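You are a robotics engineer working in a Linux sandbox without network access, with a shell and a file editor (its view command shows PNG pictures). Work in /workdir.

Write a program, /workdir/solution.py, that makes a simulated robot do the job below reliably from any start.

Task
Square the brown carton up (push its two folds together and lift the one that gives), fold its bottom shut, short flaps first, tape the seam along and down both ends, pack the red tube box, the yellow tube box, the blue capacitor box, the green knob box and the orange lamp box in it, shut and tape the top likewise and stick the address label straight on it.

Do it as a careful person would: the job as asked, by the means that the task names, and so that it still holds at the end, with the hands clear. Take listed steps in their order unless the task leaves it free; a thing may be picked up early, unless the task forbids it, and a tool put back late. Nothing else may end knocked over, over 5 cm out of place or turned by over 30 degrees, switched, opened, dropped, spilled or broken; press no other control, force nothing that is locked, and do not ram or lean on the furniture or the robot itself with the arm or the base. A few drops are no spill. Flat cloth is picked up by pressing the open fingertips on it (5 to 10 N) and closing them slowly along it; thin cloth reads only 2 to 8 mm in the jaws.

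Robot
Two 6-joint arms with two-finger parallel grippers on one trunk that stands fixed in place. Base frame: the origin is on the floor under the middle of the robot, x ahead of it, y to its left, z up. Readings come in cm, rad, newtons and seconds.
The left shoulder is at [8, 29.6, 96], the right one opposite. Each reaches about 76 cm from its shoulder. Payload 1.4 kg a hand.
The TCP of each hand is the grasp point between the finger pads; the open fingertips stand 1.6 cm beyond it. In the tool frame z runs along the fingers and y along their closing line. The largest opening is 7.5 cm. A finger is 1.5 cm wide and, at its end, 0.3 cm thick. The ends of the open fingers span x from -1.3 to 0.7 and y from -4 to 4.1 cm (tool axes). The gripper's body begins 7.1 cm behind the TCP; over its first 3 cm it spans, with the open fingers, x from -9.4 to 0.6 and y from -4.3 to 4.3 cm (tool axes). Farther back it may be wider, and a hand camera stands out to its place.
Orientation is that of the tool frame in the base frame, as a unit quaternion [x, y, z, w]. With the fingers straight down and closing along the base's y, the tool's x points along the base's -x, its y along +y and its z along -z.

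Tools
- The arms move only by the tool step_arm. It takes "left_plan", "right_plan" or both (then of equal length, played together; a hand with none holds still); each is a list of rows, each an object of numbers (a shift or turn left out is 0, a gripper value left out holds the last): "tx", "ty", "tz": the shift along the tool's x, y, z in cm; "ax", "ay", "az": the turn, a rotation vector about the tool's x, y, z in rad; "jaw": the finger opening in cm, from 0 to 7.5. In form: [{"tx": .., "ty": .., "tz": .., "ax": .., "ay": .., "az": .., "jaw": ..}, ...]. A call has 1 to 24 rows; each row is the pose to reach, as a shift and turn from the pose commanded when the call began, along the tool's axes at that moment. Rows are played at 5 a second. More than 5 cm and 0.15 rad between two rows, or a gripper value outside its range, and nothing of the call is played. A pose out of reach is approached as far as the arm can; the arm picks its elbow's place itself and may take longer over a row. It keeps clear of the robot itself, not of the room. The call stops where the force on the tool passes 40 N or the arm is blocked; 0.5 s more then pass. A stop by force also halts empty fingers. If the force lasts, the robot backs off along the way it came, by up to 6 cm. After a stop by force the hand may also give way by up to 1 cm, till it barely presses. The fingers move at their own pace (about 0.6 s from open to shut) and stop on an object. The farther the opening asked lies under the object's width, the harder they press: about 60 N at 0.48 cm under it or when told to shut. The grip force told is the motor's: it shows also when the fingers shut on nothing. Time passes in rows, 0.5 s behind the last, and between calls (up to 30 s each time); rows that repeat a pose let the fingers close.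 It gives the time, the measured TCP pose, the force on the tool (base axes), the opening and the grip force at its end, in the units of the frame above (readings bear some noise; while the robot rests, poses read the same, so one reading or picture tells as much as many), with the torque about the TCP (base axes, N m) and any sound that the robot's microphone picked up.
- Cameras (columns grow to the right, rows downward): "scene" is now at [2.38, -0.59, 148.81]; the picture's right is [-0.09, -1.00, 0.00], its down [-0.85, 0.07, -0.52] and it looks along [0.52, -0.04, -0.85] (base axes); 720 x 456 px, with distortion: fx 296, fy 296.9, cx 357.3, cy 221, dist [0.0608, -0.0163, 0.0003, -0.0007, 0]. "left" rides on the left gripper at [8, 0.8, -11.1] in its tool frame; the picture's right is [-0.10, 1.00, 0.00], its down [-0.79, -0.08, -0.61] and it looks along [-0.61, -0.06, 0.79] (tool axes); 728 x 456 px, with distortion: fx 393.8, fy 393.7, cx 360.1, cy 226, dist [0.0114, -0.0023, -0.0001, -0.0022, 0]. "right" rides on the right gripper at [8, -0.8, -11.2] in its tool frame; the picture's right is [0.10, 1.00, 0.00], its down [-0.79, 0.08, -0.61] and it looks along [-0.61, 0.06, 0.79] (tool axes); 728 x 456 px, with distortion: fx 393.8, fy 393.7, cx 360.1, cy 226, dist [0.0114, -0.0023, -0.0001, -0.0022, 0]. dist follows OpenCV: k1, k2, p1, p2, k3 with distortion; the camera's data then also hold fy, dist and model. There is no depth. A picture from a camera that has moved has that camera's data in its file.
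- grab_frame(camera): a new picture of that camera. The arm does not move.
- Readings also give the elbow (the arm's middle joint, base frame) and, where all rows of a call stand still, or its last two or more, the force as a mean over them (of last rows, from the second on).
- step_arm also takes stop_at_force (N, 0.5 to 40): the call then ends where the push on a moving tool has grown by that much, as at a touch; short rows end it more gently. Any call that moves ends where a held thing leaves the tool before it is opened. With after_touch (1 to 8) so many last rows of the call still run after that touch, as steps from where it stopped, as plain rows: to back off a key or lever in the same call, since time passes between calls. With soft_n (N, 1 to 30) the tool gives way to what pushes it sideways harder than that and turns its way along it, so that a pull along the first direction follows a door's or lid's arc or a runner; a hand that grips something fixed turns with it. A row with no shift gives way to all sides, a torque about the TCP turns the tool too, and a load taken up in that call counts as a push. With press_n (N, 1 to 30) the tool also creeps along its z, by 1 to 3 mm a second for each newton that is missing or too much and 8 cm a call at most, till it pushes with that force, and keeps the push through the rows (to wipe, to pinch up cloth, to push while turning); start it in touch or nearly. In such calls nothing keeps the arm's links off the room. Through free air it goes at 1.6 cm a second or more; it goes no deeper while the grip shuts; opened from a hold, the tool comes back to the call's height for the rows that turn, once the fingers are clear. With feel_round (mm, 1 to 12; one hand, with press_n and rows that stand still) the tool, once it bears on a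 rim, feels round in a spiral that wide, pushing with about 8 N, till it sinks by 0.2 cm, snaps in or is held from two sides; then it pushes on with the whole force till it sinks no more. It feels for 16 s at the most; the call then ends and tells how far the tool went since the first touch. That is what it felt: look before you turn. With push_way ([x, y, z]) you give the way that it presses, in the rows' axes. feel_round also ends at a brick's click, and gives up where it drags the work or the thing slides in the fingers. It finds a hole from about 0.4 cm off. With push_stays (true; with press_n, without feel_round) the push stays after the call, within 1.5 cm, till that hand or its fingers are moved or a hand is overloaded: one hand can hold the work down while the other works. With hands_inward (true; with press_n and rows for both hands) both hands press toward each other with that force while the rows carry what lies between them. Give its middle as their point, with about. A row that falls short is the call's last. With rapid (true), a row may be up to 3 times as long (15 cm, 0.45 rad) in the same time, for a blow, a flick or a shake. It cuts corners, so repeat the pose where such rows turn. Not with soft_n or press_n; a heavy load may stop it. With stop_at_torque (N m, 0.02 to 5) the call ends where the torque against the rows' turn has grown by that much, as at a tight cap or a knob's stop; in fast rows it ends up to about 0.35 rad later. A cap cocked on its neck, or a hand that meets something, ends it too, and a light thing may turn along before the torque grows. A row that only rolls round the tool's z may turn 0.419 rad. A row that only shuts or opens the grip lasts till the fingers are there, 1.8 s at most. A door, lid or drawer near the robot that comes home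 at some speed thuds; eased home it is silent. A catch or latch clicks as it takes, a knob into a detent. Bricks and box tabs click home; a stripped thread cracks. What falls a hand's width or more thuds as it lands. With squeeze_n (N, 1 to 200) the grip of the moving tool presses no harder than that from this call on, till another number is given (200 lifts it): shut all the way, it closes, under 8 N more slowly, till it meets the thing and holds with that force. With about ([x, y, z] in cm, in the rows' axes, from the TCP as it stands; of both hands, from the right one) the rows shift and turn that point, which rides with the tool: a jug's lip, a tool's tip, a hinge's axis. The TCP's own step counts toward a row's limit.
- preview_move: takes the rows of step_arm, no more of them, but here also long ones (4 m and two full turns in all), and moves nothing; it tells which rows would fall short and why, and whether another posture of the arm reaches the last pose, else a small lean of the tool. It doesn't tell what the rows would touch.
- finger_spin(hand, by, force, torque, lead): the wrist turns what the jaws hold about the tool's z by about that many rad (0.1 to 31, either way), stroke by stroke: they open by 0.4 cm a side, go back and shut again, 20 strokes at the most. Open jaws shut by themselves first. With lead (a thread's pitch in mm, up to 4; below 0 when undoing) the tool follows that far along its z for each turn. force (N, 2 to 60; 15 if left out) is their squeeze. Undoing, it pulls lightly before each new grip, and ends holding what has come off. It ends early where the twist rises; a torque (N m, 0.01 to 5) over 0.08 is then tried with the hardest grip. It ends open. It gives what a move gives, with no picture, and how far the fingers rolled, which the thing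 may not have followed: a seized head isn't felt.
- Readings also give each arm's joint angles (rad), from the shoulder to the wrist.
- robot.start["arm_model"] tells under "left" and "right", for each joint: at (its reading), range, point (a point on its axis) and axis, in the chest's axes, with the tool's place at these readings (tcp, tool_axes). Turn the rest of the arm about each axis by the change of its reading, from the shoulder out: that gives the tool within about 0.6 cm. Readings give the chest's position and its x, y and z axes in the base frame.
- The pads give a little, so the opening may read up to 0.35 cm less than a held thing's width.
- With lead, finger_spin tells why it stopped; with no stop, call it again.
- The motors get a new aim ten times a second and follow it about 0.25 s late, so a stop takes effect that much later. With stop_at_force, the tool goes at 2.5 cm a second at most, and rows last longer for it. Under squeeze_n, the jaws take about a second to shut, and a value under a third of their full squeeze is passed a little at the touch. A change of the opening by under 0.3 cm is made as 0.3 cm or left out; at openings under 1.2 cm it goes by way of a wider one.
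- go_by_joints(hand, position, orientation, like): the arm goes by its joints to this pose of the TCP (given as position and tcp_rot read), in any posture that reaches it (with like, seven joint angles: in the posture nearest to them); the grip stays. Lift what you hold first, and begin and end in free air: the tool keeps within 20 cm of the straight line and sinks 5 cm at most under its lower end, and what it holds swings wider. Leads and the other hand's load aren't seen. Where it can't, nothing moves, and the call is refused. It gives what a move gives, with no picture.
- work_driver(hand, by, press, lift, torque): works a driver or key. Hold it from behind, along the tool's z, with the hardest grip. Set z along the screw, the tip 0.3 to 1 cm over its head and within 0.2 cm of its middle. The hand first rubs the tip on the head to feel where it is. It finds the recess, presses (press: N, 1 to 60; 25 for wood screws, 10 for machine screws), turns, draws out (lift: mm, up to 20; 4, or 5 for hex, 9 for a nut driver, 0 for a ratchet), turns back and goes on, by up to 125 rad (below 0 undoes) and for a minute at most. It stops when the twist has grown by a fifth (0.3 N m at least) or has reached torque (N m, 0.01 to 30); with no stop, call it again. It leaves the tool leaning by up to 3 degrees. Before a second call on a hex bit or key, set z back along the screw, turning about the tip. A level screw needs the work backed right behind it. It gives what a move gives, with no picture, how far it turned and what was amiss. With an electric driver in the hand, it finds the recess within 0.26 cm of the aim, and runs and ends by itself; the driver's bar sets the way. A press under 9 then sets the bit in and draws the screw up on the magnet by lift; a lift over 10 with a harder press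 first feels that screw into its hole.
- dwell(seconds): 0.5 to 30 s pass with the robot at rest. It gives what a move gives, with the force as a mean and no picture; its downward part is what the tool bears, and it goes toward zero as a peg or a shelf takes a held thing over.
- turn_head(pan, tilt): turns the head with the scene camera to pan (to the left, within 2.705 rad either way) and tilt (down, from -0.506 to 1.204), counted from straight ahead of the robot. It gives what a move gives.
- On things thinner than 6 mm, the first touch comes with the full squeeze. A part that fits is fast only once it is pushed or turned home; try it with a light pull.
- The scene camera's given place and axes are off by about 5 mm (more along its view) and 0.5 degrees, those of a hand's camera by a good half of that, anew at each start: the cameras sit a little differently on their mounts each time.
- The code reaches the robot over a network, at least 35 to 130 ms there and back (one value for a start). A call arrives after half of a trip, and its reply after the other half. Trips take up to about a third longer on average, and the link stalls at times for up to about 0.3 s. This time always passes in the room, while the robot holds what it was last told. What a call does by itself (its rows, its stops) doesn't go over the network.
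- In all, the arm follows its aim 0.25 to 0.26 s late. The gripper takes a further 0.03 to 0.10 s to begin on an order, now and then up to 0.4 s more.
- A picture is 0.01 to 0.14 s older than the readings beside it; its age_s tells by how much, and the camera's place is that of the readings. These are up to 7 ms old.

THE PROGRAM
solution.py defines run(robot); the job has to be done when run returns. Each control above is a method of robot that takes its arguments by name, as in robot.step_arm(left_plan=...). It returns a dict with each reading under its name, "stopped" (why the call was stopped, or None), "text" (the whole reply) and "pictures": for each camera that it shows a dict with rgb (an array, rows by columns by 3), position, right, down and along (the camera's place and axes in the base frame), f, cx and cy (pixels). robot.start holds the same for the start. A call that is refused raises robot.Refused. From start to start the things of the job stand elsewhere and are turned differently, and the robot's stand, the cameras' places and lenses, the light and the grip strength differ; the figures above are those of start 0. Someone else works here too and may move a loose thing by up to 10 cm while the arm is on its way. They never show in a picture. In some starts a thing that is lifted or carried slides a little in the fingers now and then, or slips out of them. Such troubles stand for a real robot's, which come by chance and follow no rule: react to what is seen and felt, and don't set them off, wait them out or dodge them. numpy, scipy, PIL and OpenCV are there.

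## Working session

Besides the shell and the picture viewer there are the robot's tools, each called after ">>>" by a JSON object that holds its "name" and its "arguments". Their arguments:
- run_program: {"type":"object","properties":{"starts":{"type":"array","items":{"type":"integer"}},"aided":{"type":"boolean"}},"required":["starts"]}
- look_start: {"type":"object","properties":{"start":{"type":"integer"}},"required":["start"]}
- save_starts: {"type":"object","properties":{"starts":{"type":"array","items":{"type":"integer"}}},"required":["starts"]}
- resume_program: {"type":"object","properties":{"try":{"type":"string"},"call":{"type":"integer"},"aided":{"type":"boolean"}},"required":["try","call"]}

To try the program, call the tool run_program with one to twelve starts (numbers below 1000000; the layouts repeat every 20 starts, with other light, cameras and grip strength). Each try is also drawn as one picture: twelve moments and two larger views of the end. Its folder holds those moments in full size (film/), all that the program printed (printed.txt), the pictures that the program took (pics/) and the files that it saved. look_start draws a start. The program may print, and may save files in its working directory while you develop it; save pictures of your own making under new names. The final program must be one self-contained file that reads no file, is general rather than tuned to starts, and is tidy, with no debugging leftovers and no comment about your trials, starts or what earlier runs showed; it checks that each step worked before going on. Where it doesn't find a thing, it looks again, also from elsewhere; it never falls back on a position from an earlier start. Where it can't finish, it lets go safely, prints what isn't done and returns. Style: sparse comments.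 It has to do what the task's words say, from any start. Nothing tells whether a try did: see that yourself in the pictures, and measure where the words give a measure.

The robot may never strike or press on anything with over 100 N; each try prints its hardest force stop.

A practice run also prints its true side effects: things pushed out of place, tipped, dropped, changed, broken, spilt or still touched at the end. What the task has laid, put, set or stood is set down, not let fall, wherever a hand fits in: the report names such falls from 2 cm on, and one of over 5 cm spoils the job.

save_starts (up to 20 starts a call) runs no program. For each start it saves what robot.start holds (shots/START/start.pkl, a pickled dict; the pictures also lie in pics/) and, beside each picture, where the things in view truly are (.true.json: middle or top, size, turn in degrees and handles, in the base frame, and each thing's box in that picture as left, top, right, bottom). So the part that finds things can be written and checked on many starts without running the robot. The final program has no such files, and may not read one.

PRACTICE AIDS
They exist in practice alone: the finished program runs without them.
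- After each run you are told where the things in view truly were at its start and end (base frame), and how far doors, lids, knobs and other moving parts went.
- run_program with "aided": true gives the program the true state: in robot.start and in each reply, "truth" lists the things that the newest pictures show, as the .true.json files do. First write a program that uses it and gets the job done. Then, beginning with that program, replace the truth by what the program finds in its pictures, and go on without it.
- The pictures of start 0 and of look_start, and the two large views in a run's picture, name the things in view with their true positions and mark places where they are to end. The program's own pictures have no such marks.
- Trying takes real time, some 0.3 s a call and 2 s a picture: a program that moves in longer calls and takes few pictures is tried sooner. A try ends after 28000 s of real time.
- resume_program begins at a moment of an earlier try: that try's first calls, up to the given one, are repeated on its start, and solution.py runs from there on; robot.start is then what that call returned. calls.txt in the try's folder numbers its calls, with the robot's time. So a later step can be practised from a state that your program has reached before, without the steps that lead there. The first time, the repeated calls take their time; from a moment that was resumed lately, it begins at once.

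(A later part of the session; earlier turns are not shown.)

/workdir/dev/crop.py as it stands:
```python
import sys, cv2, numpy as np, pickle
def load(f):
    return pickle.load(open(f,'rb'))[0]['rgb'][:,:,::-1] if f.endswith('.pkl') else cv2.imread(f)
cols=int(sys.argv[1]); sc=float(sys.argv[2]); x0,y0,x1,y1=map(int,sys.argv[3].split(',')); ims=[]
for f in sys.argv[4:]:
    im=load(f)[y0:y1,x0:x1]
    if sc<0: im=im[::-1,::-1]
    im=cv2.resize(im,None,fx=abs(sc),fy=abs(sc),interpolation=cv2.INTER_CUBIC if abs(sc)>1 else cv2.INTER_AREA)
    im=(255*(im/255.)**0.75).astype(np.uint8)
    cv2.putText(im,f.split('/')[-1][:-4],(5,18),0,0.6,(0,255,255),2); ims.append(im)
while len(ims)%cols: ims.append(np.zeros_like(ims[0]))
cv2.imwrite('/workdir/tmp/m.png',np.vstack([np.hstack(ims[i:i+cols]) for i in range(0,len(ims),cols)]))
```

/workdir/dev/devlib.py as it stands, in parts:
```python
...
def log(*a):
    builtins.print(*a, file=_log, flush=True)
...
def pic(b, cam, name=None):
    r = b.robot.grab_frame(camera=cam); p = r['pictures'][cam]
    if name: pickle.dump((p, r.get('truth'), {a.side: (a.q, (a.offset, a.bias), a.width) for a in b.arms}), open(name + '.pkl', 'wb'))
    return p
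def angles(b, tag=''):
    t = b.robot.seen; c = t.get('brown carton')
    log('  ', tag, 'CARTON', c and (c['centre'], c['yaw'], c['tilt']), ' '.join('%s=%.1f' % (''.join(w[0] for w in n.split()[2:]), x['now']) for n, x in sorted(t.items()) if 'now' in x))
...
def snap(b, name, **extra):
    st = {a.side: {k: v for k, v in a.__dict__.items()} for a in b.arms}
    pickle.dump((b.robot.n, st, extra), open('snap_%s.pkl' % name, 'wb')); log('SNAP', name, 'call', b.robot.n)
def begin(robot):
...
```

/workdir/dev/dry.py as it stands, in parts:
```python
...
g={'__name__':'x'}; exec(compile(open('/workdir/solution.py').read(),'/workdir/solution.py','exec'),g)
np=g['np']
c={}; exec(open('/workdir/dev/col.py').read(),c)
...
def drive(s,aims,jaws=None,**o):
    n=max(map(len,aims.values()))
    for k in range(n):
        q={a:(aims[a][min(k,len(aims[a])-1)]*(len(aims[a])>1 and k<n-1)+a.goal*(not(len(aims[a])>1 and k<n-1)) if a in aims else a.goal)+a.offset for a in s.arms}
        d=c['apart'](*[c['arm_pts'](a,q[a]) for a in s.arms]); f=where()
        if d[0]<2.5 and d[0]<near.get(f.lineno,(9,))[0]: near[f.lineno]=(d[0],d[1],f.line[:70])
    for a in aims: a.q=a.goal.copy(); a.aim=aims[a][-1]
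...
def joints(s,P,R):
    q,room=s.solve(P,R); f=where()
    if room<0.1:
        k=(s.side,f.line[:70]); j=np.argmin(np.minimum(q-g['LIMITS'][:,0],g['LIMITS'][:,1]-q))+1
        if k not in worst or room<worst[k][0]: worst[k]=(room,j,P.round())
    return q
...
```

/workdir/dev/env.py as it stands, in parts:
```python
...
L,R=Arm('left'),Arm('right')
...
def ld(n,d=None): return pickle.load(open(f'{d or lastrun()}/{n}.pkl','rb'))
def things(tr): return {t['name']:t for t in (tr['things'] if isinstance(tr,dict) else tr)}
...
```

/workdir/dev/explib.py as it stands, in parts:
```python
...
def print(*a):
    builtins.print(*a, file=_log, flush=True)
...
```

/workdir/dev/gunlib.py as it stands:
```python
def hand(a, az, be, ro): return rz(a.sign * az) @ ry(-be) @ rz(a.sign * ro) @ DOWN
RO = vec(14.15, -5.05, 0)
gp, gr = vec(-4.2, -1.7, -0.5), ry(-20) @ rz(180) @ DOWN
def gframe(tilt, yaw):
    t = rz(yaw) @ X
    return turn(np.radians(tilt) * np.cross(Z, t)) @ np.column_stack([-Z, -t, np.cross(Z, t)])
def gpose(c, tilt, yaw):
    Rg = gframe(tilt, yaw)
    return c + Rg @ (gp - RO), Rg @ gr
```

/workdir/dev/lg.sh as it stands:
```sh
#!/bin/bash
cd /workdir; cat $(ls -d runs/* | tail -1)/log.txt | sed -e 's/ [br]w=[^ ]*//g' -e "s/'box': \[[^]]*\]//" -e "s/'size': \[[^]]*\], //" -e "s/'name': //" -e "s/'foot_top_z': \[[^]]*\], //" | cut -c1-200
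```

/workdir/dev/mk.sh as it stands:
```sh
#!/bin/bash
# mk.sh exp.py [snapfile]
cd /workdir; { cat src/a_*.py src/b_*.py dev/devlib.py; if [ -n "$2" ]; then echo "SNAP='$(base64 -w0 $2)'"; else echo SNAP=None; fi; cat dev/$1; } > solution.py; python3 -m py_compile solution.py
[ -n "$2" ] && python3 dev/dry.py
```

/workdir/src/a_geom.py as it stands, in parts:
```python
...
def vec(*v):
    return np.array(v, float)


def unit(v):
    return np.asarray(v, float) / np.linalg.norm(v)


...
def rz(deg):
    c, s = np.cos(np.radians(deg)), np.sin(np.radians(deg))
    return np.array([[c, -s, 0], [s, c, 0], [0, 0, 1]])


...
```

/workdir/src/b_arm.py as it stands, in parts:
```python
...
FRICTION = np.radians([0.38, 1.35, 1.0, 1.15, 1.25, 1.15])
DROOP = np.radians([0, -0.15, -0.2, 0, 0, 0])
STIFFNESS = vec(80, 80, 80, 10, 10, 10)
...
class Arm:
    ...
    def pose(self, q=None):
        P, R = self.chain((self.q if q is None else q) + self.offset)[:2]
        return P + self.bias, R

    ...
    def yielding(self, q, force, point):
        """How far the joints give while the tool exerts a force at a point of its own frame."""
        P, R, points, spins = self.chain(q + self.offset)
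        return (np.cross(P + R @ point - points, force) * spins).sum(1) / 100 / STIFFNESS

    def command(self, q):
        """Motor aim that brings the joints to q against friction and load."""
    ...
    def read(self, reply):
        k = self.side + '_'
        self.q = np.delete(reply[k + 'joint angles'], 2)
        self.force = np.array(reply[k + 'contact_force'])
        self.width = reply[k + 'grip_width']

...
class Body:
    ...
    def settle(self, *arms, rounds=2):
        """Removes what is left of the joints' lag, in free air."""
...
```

View /workdir/tmp/m.png

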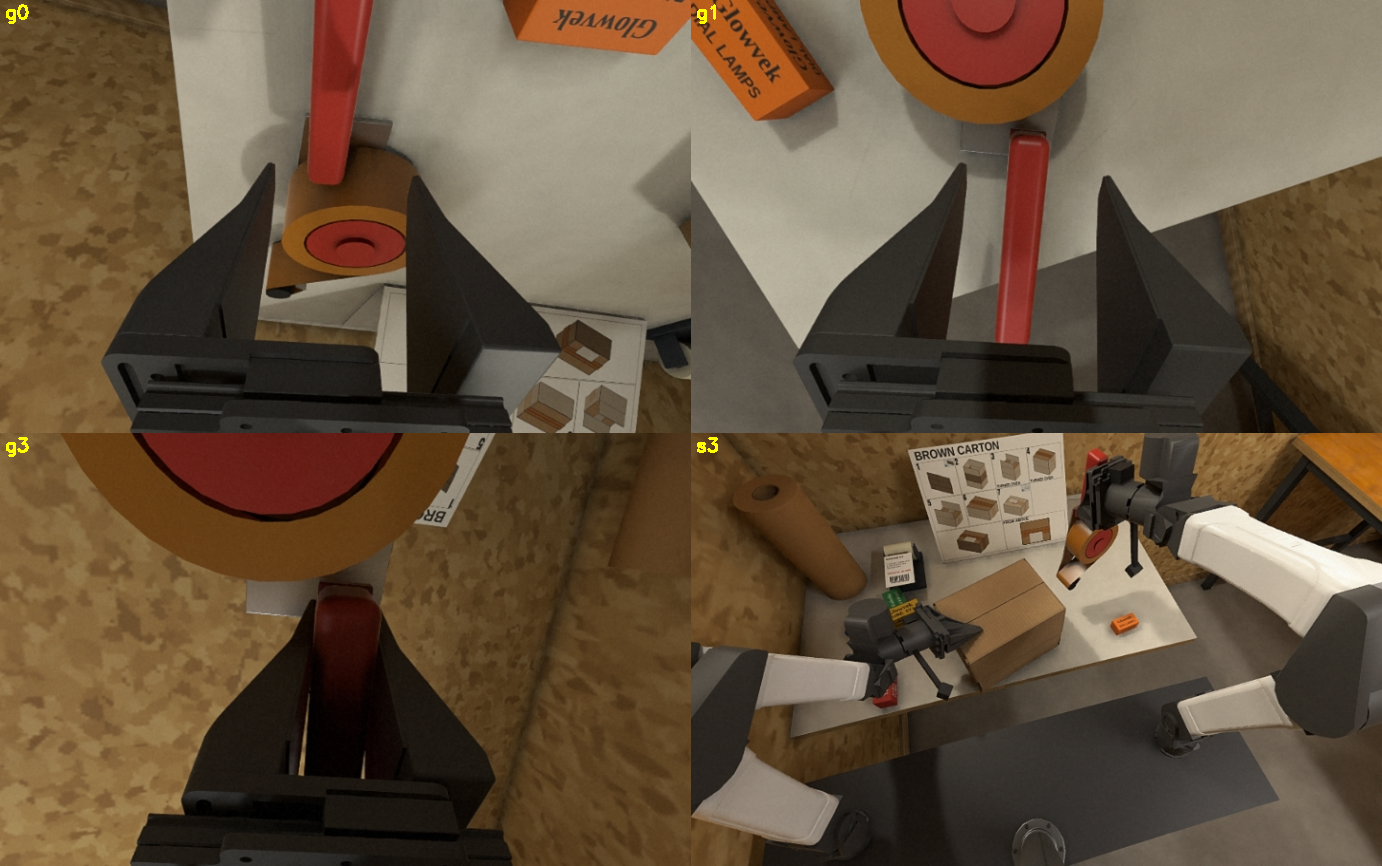

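```bash
cd /workdir; { cat dev/gunlib.py; cat <<'EOF'
def run(robot):
    b = begin(robot); L, R = b.arms
    O, W = vec(41, -3.1, 92.85), rz(20)
    PT = gr.T @ (RO - gp)
    def roll(pts):
        aims = []
        for y, z, tilt, fy, fz in pts:
            R.load = (W @ vec(0, fy, fz), PT); aims.append(R.command(R.joints(*gpose(O + W @ vec(0, y, z), tilt, 110))))
        return b.drive({R: aims})
    def rep(tag):
        P, Q = R.pose(); c = W.T @ (P + Q @ PT - O); pic(b, 'scene', tag); g = b.robot.seen.get('red tape gun')
        log('#%d' % b.robot.n, tag, 'roller', c.round(1), 'f', (W.T @ R.force).round(0), 'slip', g and (W.T @ (g['centre'] - P + Q @ gr.T @ gp)).round(1)); angles(b)
    def line(a, c, n): return list(np.linspace(a, c, n + 1)[1:])
    roll(line((-19, -4, 0, 0, 0), (-14.5, -5.5, 5, 0, 0), 5)); b.settle(R)
    roll(line((-14.5, -5.5, 5, 0, 0), (-13.4, -5.5, 5, 0, 0), 3) + line((-13.4, -5.5, 5, 0, 0), (-13.4, -5.5, 5, 5, 0), 5)); rep('t0')
    roll(line((-13.4, -5.5, 5, 5, 0), (-13.4, 0, 5, 5, 0), 10)); rep('t1')
    roll([(-12.2 - 1.2 * np.cos(a), 1.2 * np.sin(a), 5 + 6 * a, 5 * np.cos(a), -6 * np.sin(a)) for a in np.linspace(0, np.pi / 2, 8)[1:]]); rep('t2')
    roll(line((-12.2, 1.2, 15, 0, -6), (-6, 1.2, 15, 1, -7), 9)); rep('t3')
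    roll(line((-6, 1.2, 15, 1, -7), (1, 1.2, 15, 1, -7), 9)); rep('t4'); pic(b, 'left', 'l4')
    snap(b, 'mid', truth=b.robot.truth)
EOF
} > dev/e34.py; dev/mk.sh e34.py runs/043_start10/snap_gun.pkl
```

```text
(no output)
```

>>> {"name": "resume_program", "arguments": {"try": "043_start10", "call": 155, "aided": true}}

```text
start 10: the program ran to its end; ended at 302 s after 14 calls; force stops 0; side effects: order carton front bottom is still touched; order gun is still touched; order carton back bottom is still touched; picture: runs/044_start10/film.png
truly, at the start (base frame, cm): brown carton middle [49.0, -0.7, 74.2], turned -90.0 degrees; red tube box middle [36.5, 17.1, 76.0], turned -71.0 degrees; brown carton inside top [44.5, -0.7, 82.8], turned -90.0 degrees; yellow tube box middle [49.8, 18.7, 76.0], turned -156.0 degrees; blue capacitor box middle [56.7, 34.2, 75.5], turned 75.0 degrees; green knob box middle [59.4, 24.4, 75.6], turned -100.0 degrees; orange lamp box middle [38.5, -36.7, 75.5], turned -170.0 degrees; address label middle [68.5, 20.8, 81.5], turned -90.0 degrees; brown carton back bottom flap middle [39.6, -17.7, 75.2], turned to 0.0 degrees (shut 90.0, open 0.0); brown carton front bottom flap middle [39.6, -0.7, 74.2], turned to 0.0 degrees (shut 90.0, open 0.0); brown carton left bottom flap middle [40.0, 2.8, 74.9], turned to 0.0 degrees (shut 90.0, open 0.0); brown carton back wall middle [49.0, -17.7, 75.2], turned to 178.0 degrees (shut 90.0, open 0.0); brown carton left wall middle [49.0, 2.8, 74.9], turned to 2.0 degrees (shut 90.0, open 0.0); brown carton back top flap middle [58.4, -17.7, 75.2], turned to 0.0 degrees (shut 90.0, open 0.0); brown carton left top flap middle [58.0, 2.8, 74.9], turned to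 0.0 degrees (shut 90.0, open 0.0); brown carton front top flap middle [58.4, -0.7, 74.2], turned to 0.0 degrees (shut 90.0, open 0.0)
truly, at the end (base frame, cm): brown carton middle [32.5, -5.7, 87.8], turned -71.0 degrees; red tube box middle [36.6, 27.8, 76.0], turned -92.0 degrees; brown carton inside top [40.7, -2.8, 92.3], turned -71.0 degrees; yellow tube box middle [56.9, 22.3, 76.0], turned -165.0 degrees; green knob box middle [62.1, 24.1, 75.6], turned -75.0 degrees; orange lamp box middle [38.5, -36.7, 75.5], turned -170.0 degrees; address label middle [68.5, 20.8, 81.5], turned -90.0 degrees; brown carton left bottom flap middle [38.2, 4.4, 92.4], turned to 90.0 degrees (shut 90.0, open 0.0); red tape gun middle [41.9, -12.0, 105.6], turned -84.0 degrees; brown carton front bottom flap middle [36.6, -4.2, 92.8], turned to 90.3 degrees (shut 90.0, open 0.0); brown carton left wall middle [36.9, 8.4, 87.6], turned to 88.2 degrees (shut 90.0, open 0.0); brown carton back bottom flap middle [45.0, -1.9, 92.9], turned to 90.3 degrees (shut 90.0, open 0.0); brown carton back wall middle [49.1, -0.6, 87.8], turned to 91.8 degrees (shut 90.0, open 0.0); brown carton left top flap middle [37.0, 8.3, 78.6], turned to 0.0 degrees (shut 90.0, open 0.0); brown carton front top flap middle [32.9, -5.7, 78.4], turned to 3.9 degrees (shut 90.0, open 0.0); brown carton right wall middle [44.8, -14.7, 88.0], turned to 88.2 degrees (shut 90.0, open 0.0)
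truly, parts that move: brown carton back bottom flap turns from 90 (shut) to 0 (open) degrees: 0 at the start, 0 to 90.3 on the way, 90.3 at the end; brown carton front bottom flap turns from 90 (shut) to 0 (open) degrees: 0 at the start, 0 to 90.3 on the way, 90.3 at the end; brown carton left bottom flap turns from 90 (shut) to 0 (open) degrees: 0 at the start, 0 to 90 on the way, 90 at the end; brown carton back wall turns from 90 (shut) to 0 (open) degrees: 178 at the start, 91.8 to 178 on the way, 91.8 at the end; brown carton left wall turns from 90 (shut) to 0 (open) degrees: 2 at the start, 2 to 88.2 on the way, 88.2 at the end; brown carton back top flap turns from 90 (shut) to 0 (open) degrees: 0 at the start, 0 to 0 on the way, 0 at the end; brown carton left top flap turns from 90 (shut) to 0 (open) degrees: 0 at the start, 0 to 0 on the way, 0 at the end; brown carton front top flap turns from 90 (shut) to 0 (open) degrees: 0 at the start, 0 to 4.2 on the way, 3.9 at the end
```

```bash
cd /workdir; dev/lg.sh | sed 's/array//g'; d=$(ls -d runs/* | tail -1); python3 dev/crop.py 3 2 250,80,480,280 $d/t[0-4].pkl $d/l4.pkl
```

```text
#160 t0 roller [  0.1 -13.3  -5.5] f [ 7. -7. -1.] slip [ 0.8 -0.4  0. ]
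    CARTON ([32.8, -6.0, 87.6], -70.0, 90) bbf=90.3 fbf=90.3 ftf=4.2 lbf=90.0 ltf=0.0 lw=88.0 rbf=90.0
#162 t1 roller [ -0.3 -13.2  -0.9] f [ -7.  -6. -10.] slip [ 0.8 -0.4 -0.1]
    CARTON ([32.8, -5.9, 87.7], -70.0, 90) bbf=90.3 fbf=90.3 ftf=3.9 lbf=90.0 ltf=0.0 lw=88.0 rbf=90.0
#163 ['heard: rip']
#164 t2 roller [ -4.3 -13.7  -3.3] f [-8. -3. -9.] slip [ 0.8 -0.1 -0.1]
    CARTON ([32.8, -5.9, 87.7], -70.0, 90) bbf=90.3 fbf=90.3 ftf=3.9 lbf=90.0 ltf=0.0 lw=88.0 rbf=90.0
#166 t3 roller [ -4.9 -12.8  -2.7] f [ -4. -12.  -9.] slip [ 0.8 -0.5 -0. ]
    CARTON ([32.8, -5.9, 87.7], -71.0, 90) bbf=90.3 fbf=90.3 ftf=3.9 lbf=90.0 ltf=0.0 lw=88.1 rbf=90.0
#168 t4 roller [ -6.3 -11.6  -1.5] f [ -5. -17.  -9.] slip [ 0.9 -0.7  0. ]
    CARTON ([32.5, -5.7, 87.8], -71.0, 90) bbf=90.3 fbf=90.3 ftf=3.9 lbf=90.0 ltf=0.0 lw=88.2 rbf=90.0
SNAP mid call 169
```

View /workdir/tmp/m.png

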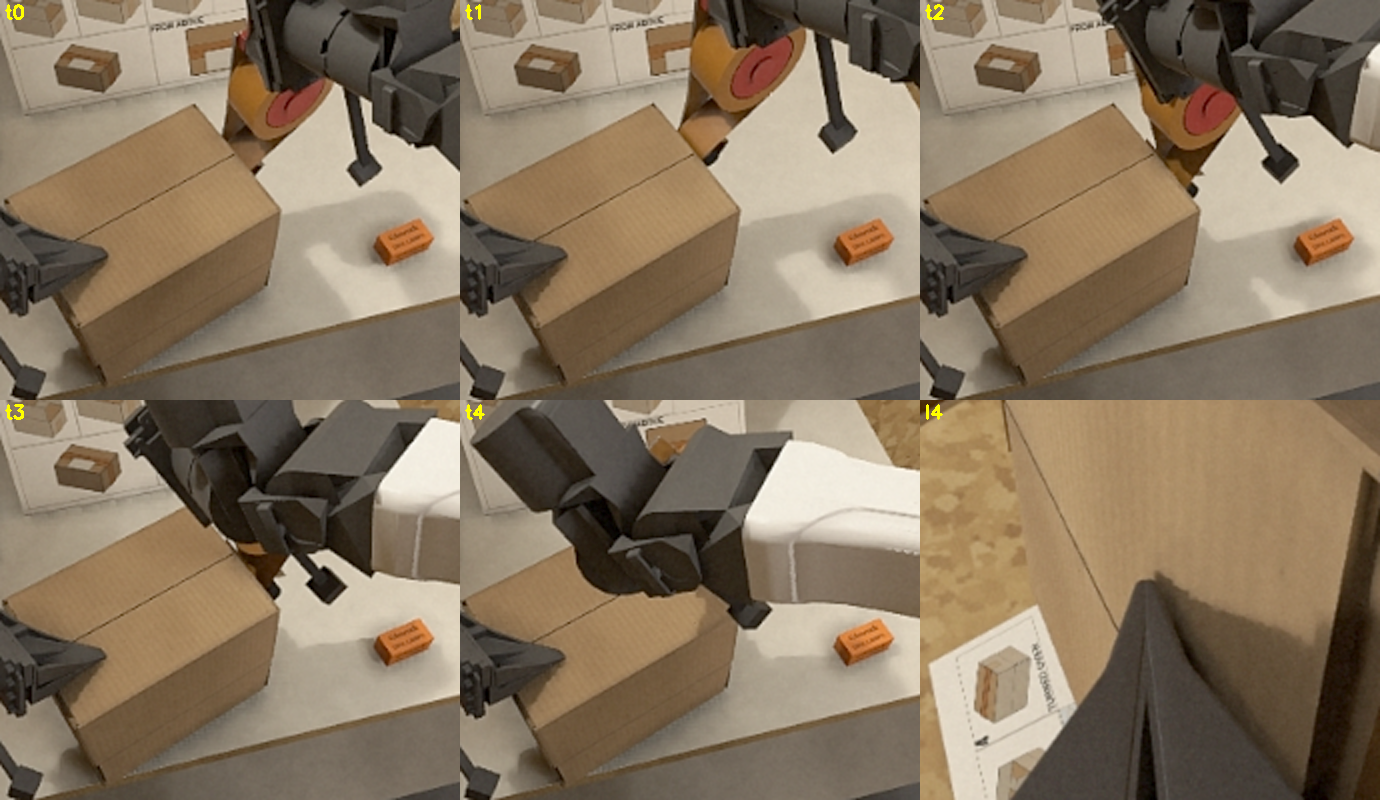

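```bash
cd /workdir; d=runs/044_start10; ls $d $d/film; tail -15 $d/calls.txt | cut -c1-150; python3 - <<'EOF'
exec(open('/workdir/dev/env.py').read())
for d,n in [('runs/043_start10','g3'),('runs/043_start10','s3')]+[('runs/044_start10','t%d'%i) for i in range(5)]:
    x=ld(n,d); t=things(x[1]); g=t.get('red tape gun'); q,off,w=x[2]['right']; R.offset,R.bias=off; P,Q=R.pose(q)
    print(n,w,g and (Q.T@(g['centre']-P),Q.T@(np.array(g['handles'][0])-P)),[k for k in t if 'tape' in k])
EOF
```

```text
runs/044_start10:
calls.txt
film
film.png
l4.pkl
log.txt
pics
printed.txt
snap_mid.pkl
solution.py
t0.pkl
t1.pkl
t2.pkl
t3.pkl
t4.pkl

runs/044_start10/film:
00_245s.png
01_258s.png
02_272s.png
03_272s.png
04_287s.png
05_293s.png
06_295s.png
07_297s.png
08_300s.png
09_300s.png
10_302s.png
11_302s.png
155 287.3 s grab_frame
156 288.9 s step_arm
157 289.7 s step_arm
158 290.4 s step_arm
159 292.8 s step_arm
160 292.9 s grab_frame
161 295.4 s step_arm
162 295.5 s grab_frame
163 297.4 s step_arm
164 297.5 s grab_frame
165 299.9 s step_arm
166 299.9 s grab_frame
167 302.3 s step_arm
168 302.3 s grab_frame
169 302.4 s grab_frame
g3 2.18 (array([ 4.11, -1.61,  1.  ]), array([-4.71,  0.11, -2.31])) ['red tape gun']
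s3 2.18 (array([ 4.02, -1.61,  0.96]), array([-4.71,  0.11, -2.31])) ['red tape gun']
t0 2.18 (array([ 3.86, -2.11,  1.78]), array([-4.6 , -0.26, -2.11])) ['red tape gun']
t1 2.18 (array([ 3.94, -2.04,  1.74]), array([-4.58, -0.21, -2.21])) ['red tape gun']
t2 2.18 (array([ 3.84, -1.74,  1.78]), array([-4.57,  0.07, -2.11])) ['red tape gun']
t3 2.18 (array([ 3.88, -2.09,  1.8 ]), array([-4.52, -0.14, -2.09])) ['red tape gun']
t4 2.22 (array([ 3.96, -2.26,  1.93]), array([-4.35, -0.02, -2.04])) ['red tape gun']
```

View /workdir/runs/044_start10/film.png

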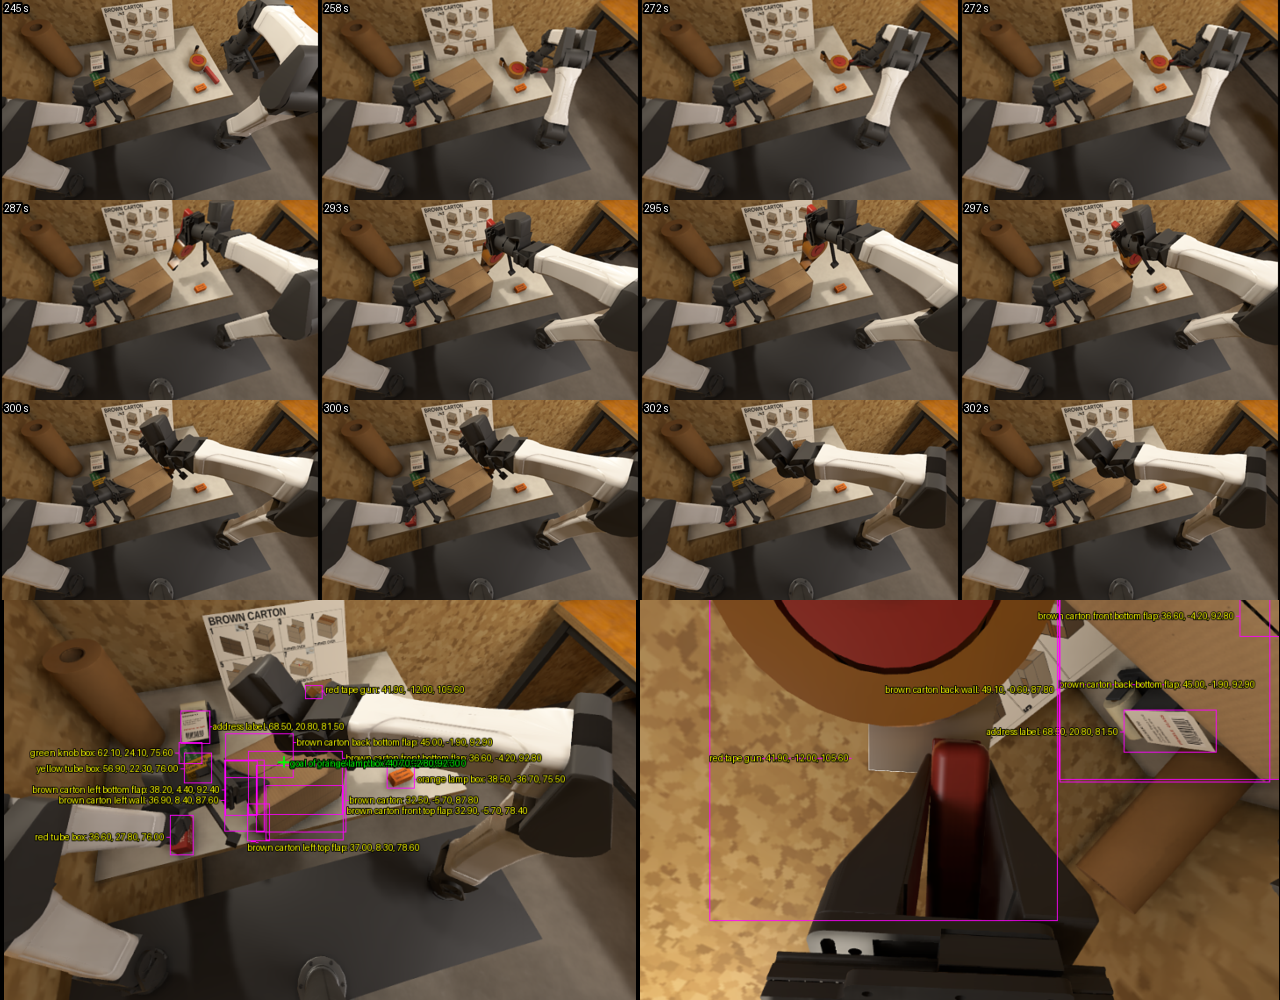

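```bash
cd /workdir; cat >> dev/gunlib.py <<'EOF'
class Gun:
    def __init__(s, b, O, psi, dx=0):
        s.b, s.R, s.O, s.W, s.yaw, s.PT = b, b.right, O, rz(psi), psi + 90, gr.T @ (RO - gp); s.now = None; s.dx = dx
    def roll(s, pts):
        aims = []; R = s.R
        for y, z, tilt, fy, fz in pts:
            R.load = (s.W @ vec(0, fy, fz), s.PT); aims.append(R.command(R.joints(*gpose(s.O + s.W @ vec(s.dx, y, z), tilt, s.yaw))))
        s.now = pts[-1]
        return s.b.drive({R: aims})
    def to(s, *legs):
        pts = [s.now]
        for c, n in legs: pts += list(np.linspace(pts[-1], c, n + 1)[1:])
        return s.roll(pts[1:])
    def rep(s, tag):
        b = s.b
        if isinstance(b.robot.r, type(None)) or not b.robot.seen and not hasattr(b.robot.r, 'start') or not b.robot.r.start: return
        R = s.R; P, Q = R.pose(); c = s.W.T @ (P + Q @ s.PT - s.O); pic(b, 'scene', tag); g = b.robot.seen.get('red tape gun')
        J = np.array([R.yielding(R.q, s.W[:, i], s.PT) for i in range(3)]).T * STIFFNESS[:, None]
        tau = (R.aim - R.q - DROOP - FRICTION * R.way - R.yielding(R.q, *R.weight)) * STIFFNESS; wt = 1 / (FRICTION * STIFFNESS)
        F = np.linalg.lstsq(J * wt[:, None], tau * wt, rcond=None)[0]
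        t = b.robot.seen; k = t.get('brown carton')
        log('#%d' % b.robot.n, tag, 'roller', c.round(1), 'F', F.round(1), 'f', (s.W.T @ R.force).round(0), 'slip', g and (s.W.T @ (g['centre'] - P + Q @ gr.T @ gp)).round(1), k and (k['centre'], k['yaw']),
            [t[n]['now'] for n in ('brown carton front bottom flap', 'brown carton back bottom flap') if n in t])
EOF
{ cat dev/gunlib.py; cat <<'EOF'
def run(robot):
    b = begin(robot); L, R = b.arms
    G = Gun(b, vec(41, -3.1, 92.85), 20); G.now = (-19, -4, 0, 0, 0)
    G.rep('a0'); G.to(((-15, -5.5, 5, 0, 0), 5)); b.settle(R); G.rep('a1')
    G.to(((-13.4, -5.5, 5, 0, 0), 4), ((-13.4, -5.5, 5, 4, 0), 5)); G.rep('t0')
    G.to(((-13.4, -5, 5, 4, 3), 3), ((-13.4, 0, 5, 4, 3), 8)); G.rep('t1')
    G.to(((-13.2, 1.6, 5, 1, 3), 5)); G.rep('t2')
    G.to(((-11, 1.8, 10, 3, 0), 5)); G.rep('t3')
    G.to(((-10, 1.2, 12, 3, -5), 5)); G.rep('t4')
    G.to(((-5, 1.2, 15, 3, -6), 8)); G.rep('t5')
    G.to(((1, 1.2, 15, 3, -6), 9)); G.rep('t6')
    snap(b, 'mid', truth=b.robot.truth)
EOF
} > dev/e34.py; dev/mk.sh e34.py runs/043_start10/snap_gun.pkl
```

```text
(no output)
```

>>> {"name": "resume_program", "arguments": {"try": "043_start10", "call": 155, "aided": true}}

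```text
start 10: the program ran to its end; ended at 305 s after 19 calls; force stops 0; side effects: order carton front bottom is still touched; order gun is still touched; order carton back bottom is still touched; picture: runs/045_start10/film.png
truly, at the start (base frame, cm): brown carton middle [49.0, -0.7, 74.2], turned -90.0 degrees; red tube box middle [36.5, 17.1, 76.0], turned -71.0 degrees; brown carton inside top [44.5, -0.7, 82.8], turned -90.0 degrees; yellow tube box middle [49.8, 18.7, 76.0], turned -156.0 degrees; blue capacitor box middle [56.7, 34.2, 75.5], turned 75.0 degrees; green knob box middle [59.4, 24.4, 75.6], turned -100.0 degrees; orange lamp box middle [38.5, -36.7, 75.5], turned -170.0 degrees; address label middle [68.5, 20.8, 81.5], turned -90.0 degrees; brown carton back bottom flap middle [39.6, -17.7, 75.2], turned to 0.0 degrees (shut 90.0, open 0.0); brown carton front bottom flap middle [39.6, -0.7, 74.2], turned to 0.0 degrees (shut 90.0, open 0.0); brown carton left bottom flap middle [40.0, 2.8, 74.9], turned to 0.0 degrees (shut 90.0, open 0.0); brown carton back wall middle [49.0, -17.7, 75.2], turned to 178.0 degrees (shut 90.0, open 0.0); brown carton left wall middle [49.0, 2.8, 74.9], turned to 2.0 degrees (shut 90.0, open 0.0); brown carton back top flap middle [58.4, -17.7, 75.2], turned to 0.0 degrees (shut 90.0, open 0.0); brown carton left top flap middle [58.0, 2.8, 74.9], turned to 0.0 degrees (shut 90.0, open 0.0); brown carton front top flap middle [58.4, -0.7, 74.2], turned to 0.0 degrees (shut 90.0, open 0.0)
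truly, at the end (base frame, cm): brown carton middle [32.8, -6.0, 87.6], turned -70.0 degrees; red tube box middle [36.6, 27.8, 76.0], turned -92.0 degrees; brown carton inside top [41.0, -3.1, 92.1], turned -70.0 degrees; yellow tube box middle [56.9, 22.3, 76.0], turned -165.0 degrees; green knob box middle [62.1, 24.1, 75.6], turned -75.0 degrees; orange lamp box middle [38.5, -36.7, 75.5], turned -170.0 degrees; address label middle [68.5, 20.8, 81.5], turned -90.0 degrees; brown carton left bottom flap middle [38.3, 4.0, 92.3], turned to 90.0 degrees (shut 90.0, open 0.0); red tape gun middle [41.7, -0.7, 108.9], turned -36.0 degrees; brown carton front bottom flap middle [36.9, -4.5, 92.7], turned to 90.3 degrees (shut 90.0, open 0.0); brown carton left wall middle [37.0, 8.2, 87.6], turned to 88.0 degrees (shut 90.0, open 0.0); brown carton back bottom flap middle [45.3, -2.1, 92.7], turned to 90.3 degrees (shut 90.0, open 0.0); brown carton left top flap middle [37.0, 8.1, 78.6], turned to 0.0 degrees (shut 90.0, open 0.0); brown carton front top flap middle [33.1, -5.9, 78.3], turned to 4.0 degrees (shut 90.0, open 0.0)
truly, parts that move: brown carton back bottom flap turns from 90 (shut) to 0 (open) degrees: 0 at the start, 0 to 90.3 on the way, 90.3 at the end; brown carton front bottom flap turns from 90 (shut) to 0 (open) degrees: 0 at the start, 0 to 90.3 on the way, 90.3 at the end; brown carton left bottom flap turns from 90 (shut) to 0 (open) degrees: 0 at the start, 0 to 90 on the way, 90 at the end; brown carton back wall turns from 90 (shut) to 0 (open) degrees: 178 at the start, 92 to 178 on the way, 92 at the end; brown carton left wall turns from 90 (shut) to 0 (open) degrees: 2 at the start, 2 to 88 on the way, 88 at the end; brown carton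 back top flap turns from 90 (shut) to 0 (open) degrees: 0 at the start, 0 to 0 on the way, 0 at the end; brown carton left top flap turns from 90 (shut) to 0 (open) degrees: 0 at the start, 0 to 0 on the way, 0 at the end; brown carton front top flap turns from 90 (shut) to 0 (open) degrees: 0 at the start, 0 to 4.2 on the way, 4 at the end
```

```bash
cd /workdir; dev/lg.sh | sed 's/array//g'; d=$(ls -d runs/* | tail -1); python3 dev/crop.py 3 2 250,80,480,280 $d/t[1-6].pkl
```

```text
#156 a0 roller [  0.1 -19.5  -4.4] F [0.2 0.4 0. ] f [ 7. -1. -2.] slip [ 0.7 -0.1 -0.1] ([32.8, -6.0, 87.6], -70.0) [90.3, 90.3]
#160 a1 roller [  0.1 -15.1  -5.5] F [0.1 0.1 0.1] f [ 3. -1. -8.] slip [ 0.8 -0.1 -0. ] ([32.8, -6.0, 87.6], -70.0) [90.3, 90.3]
#162 t0 roller [  0.1 -13.5  -5.4] F [ 0.5  4.  -0.4] f [ 7. -5. -3.] slip [ 0.8 -0.3 -0.1] ([32.8, -6.0, 87.6], -70.0) [90.3, 90.3]
#164 t1 roller [ 2.1 -9.1  2.6] F [-1.5 -0.1  1.7] f [-7. -0. -8.] slip [ 0.9 -0.1  0.1] ([32.8, -6.0, 87.6], -70.0) [90.3, 90.3]
#166 t2 roller [  2.1 -11.    3.8] F [-1.3 -1.   1.8] f [ -7.   0. -10.] slip [0.9 0.2 0.1] ([32.8, -6.0, 87.6], -70.0) [90.3, 90.3]
#168 t3 roller [ 0.2 -7.7  1.5] F [-0.5  0.2  1.2] f [ -6.  -2. -10.] slip [ 0.9  0.1 -0. ] ([32.8, -6.0, 87.6], -70.0) [90.3, 90.3]
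#170 t4 roller [ 0.2 -7.   1. ] F [ 0.5  0.7 -4.8] f [-1. -2.  4.] slip [ 0.9 -0.   0.3] ([32.8, -6.0, 87.6], -70.0) [90.3, 90.3]
#172 t5 roller [ 0.4 -1.9  1.1] F [-0.5  0.8 -4.2] f [-5. -5. -1.] slip [ 1.  -0.   0.3] ([32.8, -6.0, 87.6], -70.0) [90.3, 90.3]
#174 t6 roller [0.6 4.7 1.1] F [-0.6  0.7 -4.1] f [-5. -6. -4.] slip [1.  0.  0.1] ([32.8, -6.0, 87.6], -70.0) [90.3, 90.3]
SNAP mid call 174
```

View /workdir/tmp/m.png

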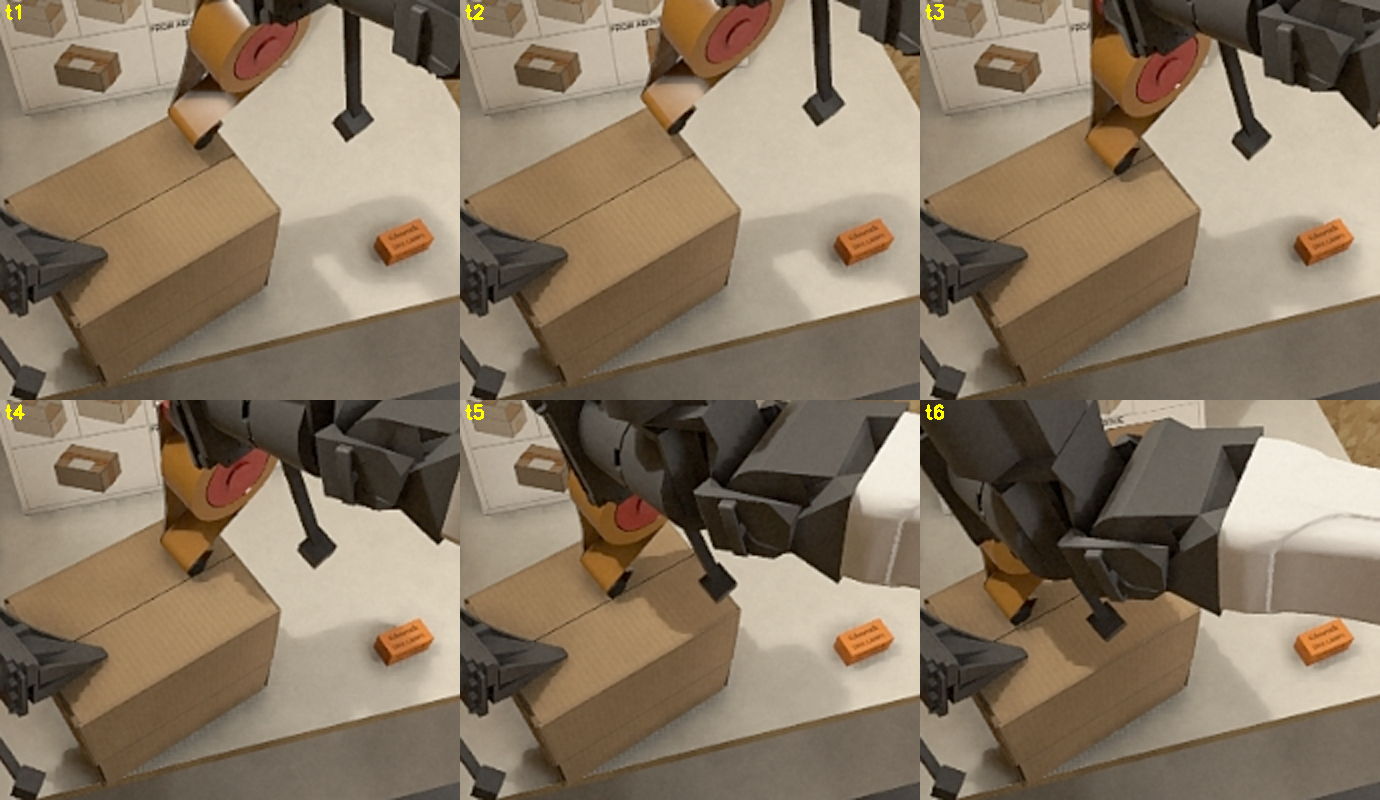

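```bash
cd /workdir; cat >> dev/gunlib.py <<'EOF'
    def measure(s):
        global gp, gr
        b = s.b
        if not b.robot.r.start: return
        pic(b, 'right'); g = b.robot.seen['red tape gun']; P, Q = s.R.pose()
        c, h = Q.T @ (g['centre'] - P), Q.T @ (np.array(g['handles'][0]) - P)
        x = unit((c - h) * [1, 0, 1]); Rg = np.column_stack([x, -Y, np.cross(x, -Y)])
        gr = Rg.T; gp = -gr @ c; s.PT = gr.T @ (RO - gp); log('grasp', gp, np.degrees(np.arctan2(x[2], x[0])).round(1))
EOF
{ cat dev/gunlib.py; cat <<'EOF'
def run(robot):
    b = begin(robot); L, R = b.arms
    G = Gun(b, vec(41, -3.1, 92.85), 20); G.now = (-19, -4, 0, 0, 0); G.measure()
    G.to(((-15, -5.5, 5, 0, 0), 5)); b.settle(R); G.rep('a1')
    G.to(((-13.4, -5.5, 5, 0, 0), 4), ((-13.4, -5.5, 5, 8, 0), 6)); G.rep('t0')
    G.to(((-13.4, -5, 5, 6, 2), 3), ((-13.4, -1.5, 5, 6, 2), 6)); G.rep('t1')
    G.to(((-13.4, -0.5, 5, 2, 2), 3), ((-13.2, 1.6, 5, 0, 2), 5)); G.rep('t2')
    G.to(((-11, 1.8, 10, 2, 0), 5)); G.rep('t3')
    G.to(((-10, 1.2, 12, 2, -8), 5)); G.rep('t4')
    G.to(((-5, 1.2, 15, 2, -9), 8)); G.rep('t5')
    G.to(((0, 1.2, 15, 2, -9), 8)); G.rep('t6')
    snap(b, 'mid', truth=b.robot.truth, g=(gp, gr))
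EOF
} > dev/e34.py; dev/mk.sh e34.py runs/043_start10/snap_gun.pkl
```

```text
(no output)
```

>>> {"name": "resume_program", "arguments": {"try": "043_start10", "call": 155, "aided": true}}

```text
start 10: the program ran to its end; ended at 306 s after 19 calls; force stops 0; side effects: order carton front bottom is still touched; order gun is still touched; order carton back bottom is still touched; picture: runs/046_start10/film.png
truly, at the start (base frame, cm): brown carton middle [49.0, -0.7, 74.2], turned -90.0 degrees; red tube box middle [36.5, 17.1, 76.0], turned -71.0 degrees; brown carton inside top [44.5, -0.7, 82.8], turned -90.0 degrees; yellow tube box middle [49.8, 18.7, 76.0], turned -156.0 degrees; blue capacitor box middle [56.7, 34.2, 75.5], turned 75.0 degrees; green knob box middle [59.4, 24.4, 75.6], turned -100.0 degrees; orange lamp box middle [38.5, -36.7, 75.5], turned -170.0 degrees; address label middle [68.5, 20.8, 81.5], turned -90.0 degrees; brown carton back bottom flap middle [39.6, -17.7, 75.2], turned to 0.0 degrees (shut 90.0, open 0.0); brown carton front bottom flap middle [39.6, -0.7, 74.2], turned to 0.0 degrees (shut 90.0, open 0.0); brown carton left bottom flap middle [40.0, 2.8, 74.9], turned to 0.0 degrees (shut 90.0, open 0.0); brown carton back wall middle [49.0, -17.7, 75.2], turned to 178.0 degrees (shut 90.0, open 0.0); brown carton left wall middle [49.0, 2.8, 74.9], turned to 2.0 degrees (shut 90.0, open 0.0); brown carton back top flap middle [58.4, -17.7, 75.2], turned to 0.0 degrees (shut 90.0, open 0.0); brown carton left top flap middle [58.0, 2.8, 74.9], turned to 0.0 degrees (shut 90.0, open 0.0); brown carton front top flap middle [58.4, -0.7, 74.2], turned to 0.0 degrees (shut 90.0, open 0.0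)
truly, at the end (base frame, cm): brown carton middle [32.9, -6.0, 87.6], turned -70.0 degrees; red tube box middle [36.6, 27.8, 76.0], turned -92.0 degrees; brown carton inside top [41.0, -3.1, 92.1], turned -70.0 degrees; yellow tube box middle [56.9, 22.3, 76.0], turned -165.0 degrees; green knob box middle [62.1, 24.1, 75.6], turned -75.0 degrees; orange lamp box middle [38.5, -36.7, 75.5], turned -170.0 degrees; address label middle [68.5, 20.8, 81.5], turned -90.0 degrees; brown carton left bottom flap middle [38.4, 4.0, 92.3], turned to 90.0 degrees (shut 90.0, open 0.0); red tape gun middle [41.7, -3.3, 109.0], turned -66.0 degrees; brown carton front bottom flap middle [36.9, -4.6, 92.7], turned to 90.3 degrees (shut 90.0, open 0.0); brown carton left wall middle [37.1, 8.1, 87.6], turned to 88.0 degrees (shut 90.0, open 0.0); brown carton back bottom flap middle [45.3, -2.2, 92.7], turned to 90.3 degrees (shut 90.0, open 0.0); brown carton back wall middle [49.4, -0.7, 87.6], turned to 92.0 degrees (shut 90.0, open 0.0); brown carton left top flap middle [37.1, 8.1, 78.6], turned to 0.0 degrees (shut 90.0, open 0.0); brown carton right bottom flap middle [43.9, -10.7, 92.3], turned to 90.0 degrees (shut 90.0, open 0.0); brown carton front top flap middle [33.2, -5.9, 78.3], turned to 3.9 degrees (shut 90.0, open 0.0)
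truly, parts that move: brown carton back bottom flap turns from 90 (shut) to 0 (open) degrees: 0 at the start, 0 to 90.3 on the way, 90.3 at the end; brown carton front bottom flap turns from 90 (shut) to 0 (open) degrees: 0 at the start, 0 to 90.3 on the way, 90.3 at the end; brown carton left bottom flap turns from 90 (shut) to 0 (open) degrees: 0 at the start, 0 to 90 on the way, 90 at the end; brown carton back wall turns from 90 (shut) to 0 (open) degrees: 178 at the start, 92 to 178 on the way, 92 at the end; brown carton left wall turns from 90 (shut) to 0 (open) degrees: 2 at the start, 2 to 88 on the way, 88 at the end; brown carton back top flap turns from 90 (shut) to 0 (open) degrees: 0 at the start, 0 to 0 on the way, 0 at the end; brown carton left top flap turns from 90 (shut) to 0 (open) degrees: 0 at the start, 0 to 0 on the way, 0 at the end; brown carton front top flap turns from 90 (shut) to 0 (open) degrees: 0 at the start, 0 to 4.2 on the way, 3.9 at the end
```

```bash
cd /workdir; dev/lg.sh | sed 's/array//g'; d=$(ls -d runs/* | tail -1); python3 dev/crop.py 3 2 250,80,480,280 $d/t[1-6].pkl
```

```text
grasp [-4.31 -1.74 -0.11] 24.4
#160 a1 roller [  0.  -15.1  -5.5] F [ 0.8  0.1 -1. ] f [ 3. -2. -7.] slip [ 0.1 -0.  -0. ] ([32.8, -6.0, 87.6], -70.0) [90.3, 90.3]
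#162 t0 roller [  0.1 -13.   -5.4] F [ 0.7  7.6 -0.9] f [ 6. -9. -2.] slip [ 0.1 -0.5  0.1] ([32.8, -6.0, 87.7], -70.0) [90.3, 90.3]
#163 ['heard: rip']
#164 t1 roller [  1.  -13.1  -1. ] F [-1.6  5.6  2.7] f [ -7.  -7. -10.] slip [ 0.1 -0.4  0.2] ([32.8, -5.9, 87.7], -70.0) [90.3, 90.3]
#166 t2 roller [  1.5 -12.5   2.7] F [-1.1 -0.6  1.6] f [ -6.  -0. -10.] slip [0.2 0.1 0.1] ([32.8, -5.9, 87.7], -70.0) [90.3, 90.3]
#168 t3 roller [ 0.1 -8.9  1.3] F [-0.9  0.2  1.3] f [ -6.  -3. -10.] slip [ 0.2 -0.   0.1] ([32.8, -5.9, 87.7], -70.0) [90.3, 90.3]
#169 ['heard: rip']
#170 t4 roller [-0.  -8.7  0.9] F [ 0.5  1.1 -8.1] f [-0. -2.  7.] slip [ 0.3 -0.1  0.4] ([32.9, -6.0, 87.6], -70.0) [90.3, 90.3]
#171 ['heard: rip']
#172 t5 roller [ 0.2 -3.7  0.9] F [-0.5  1.3 -7.6] f [-4. -5.  0.] slip [ 0.3 -0.1  0.3] ([32.9, -6.0, 87.6], -70.0) [90.3, 90.3]
#173 ['heard: rip, rip']
#174 t6 roller [0.1 1.3 0.8] F [-0.   1.3 -8.2] f [-4. -6.  0.] slip [ 0.4 -0.1  0.4] ([32.9, -6.0, 87.6], -70.0) [90.3, 90.3]
SNAP mid call 174
```

View /workdir/tmp/m.png

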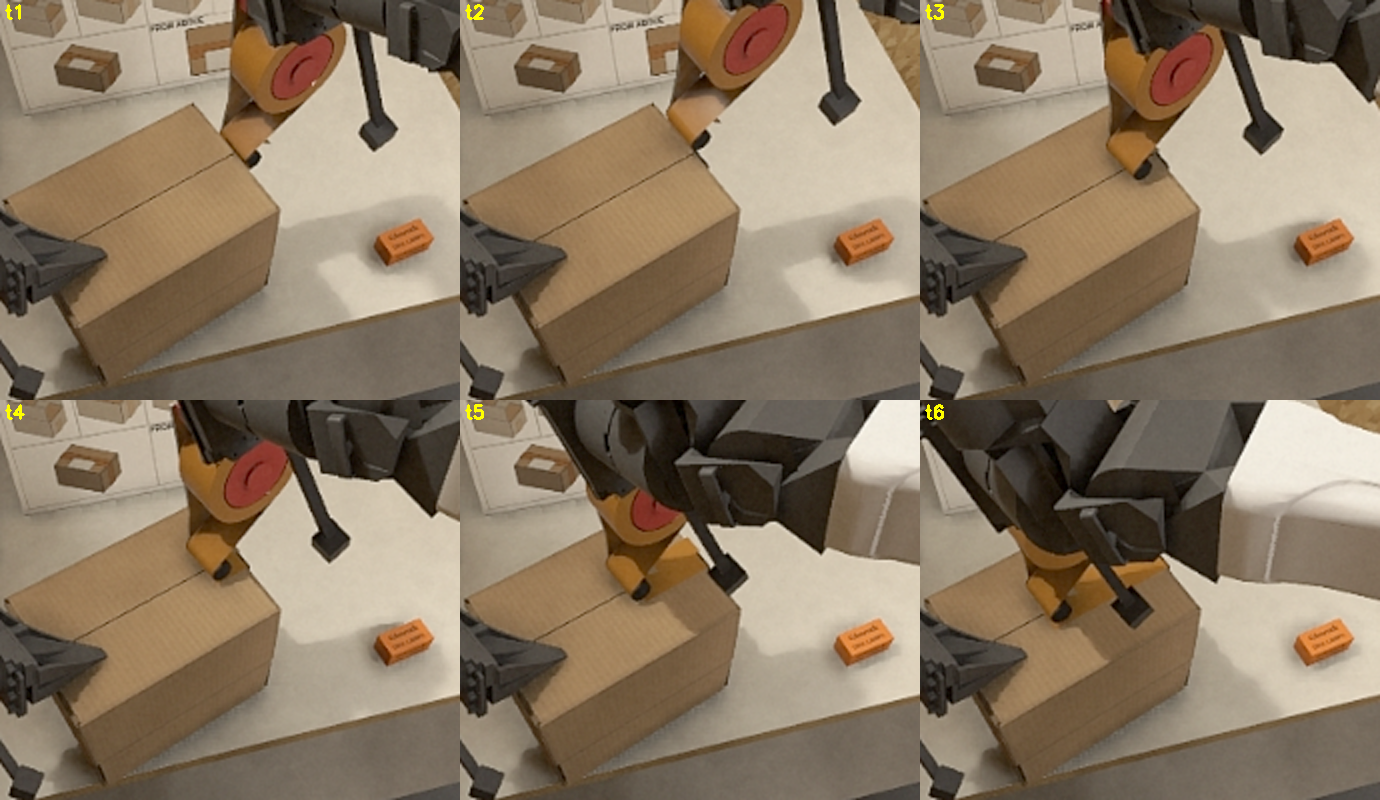

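```bash
cd /workdir; d=runs/046_start10; python3 dev/crop.py 3 5 330,135,420,205 $d/t[1-6].pkl
```

```text
(no output)
```

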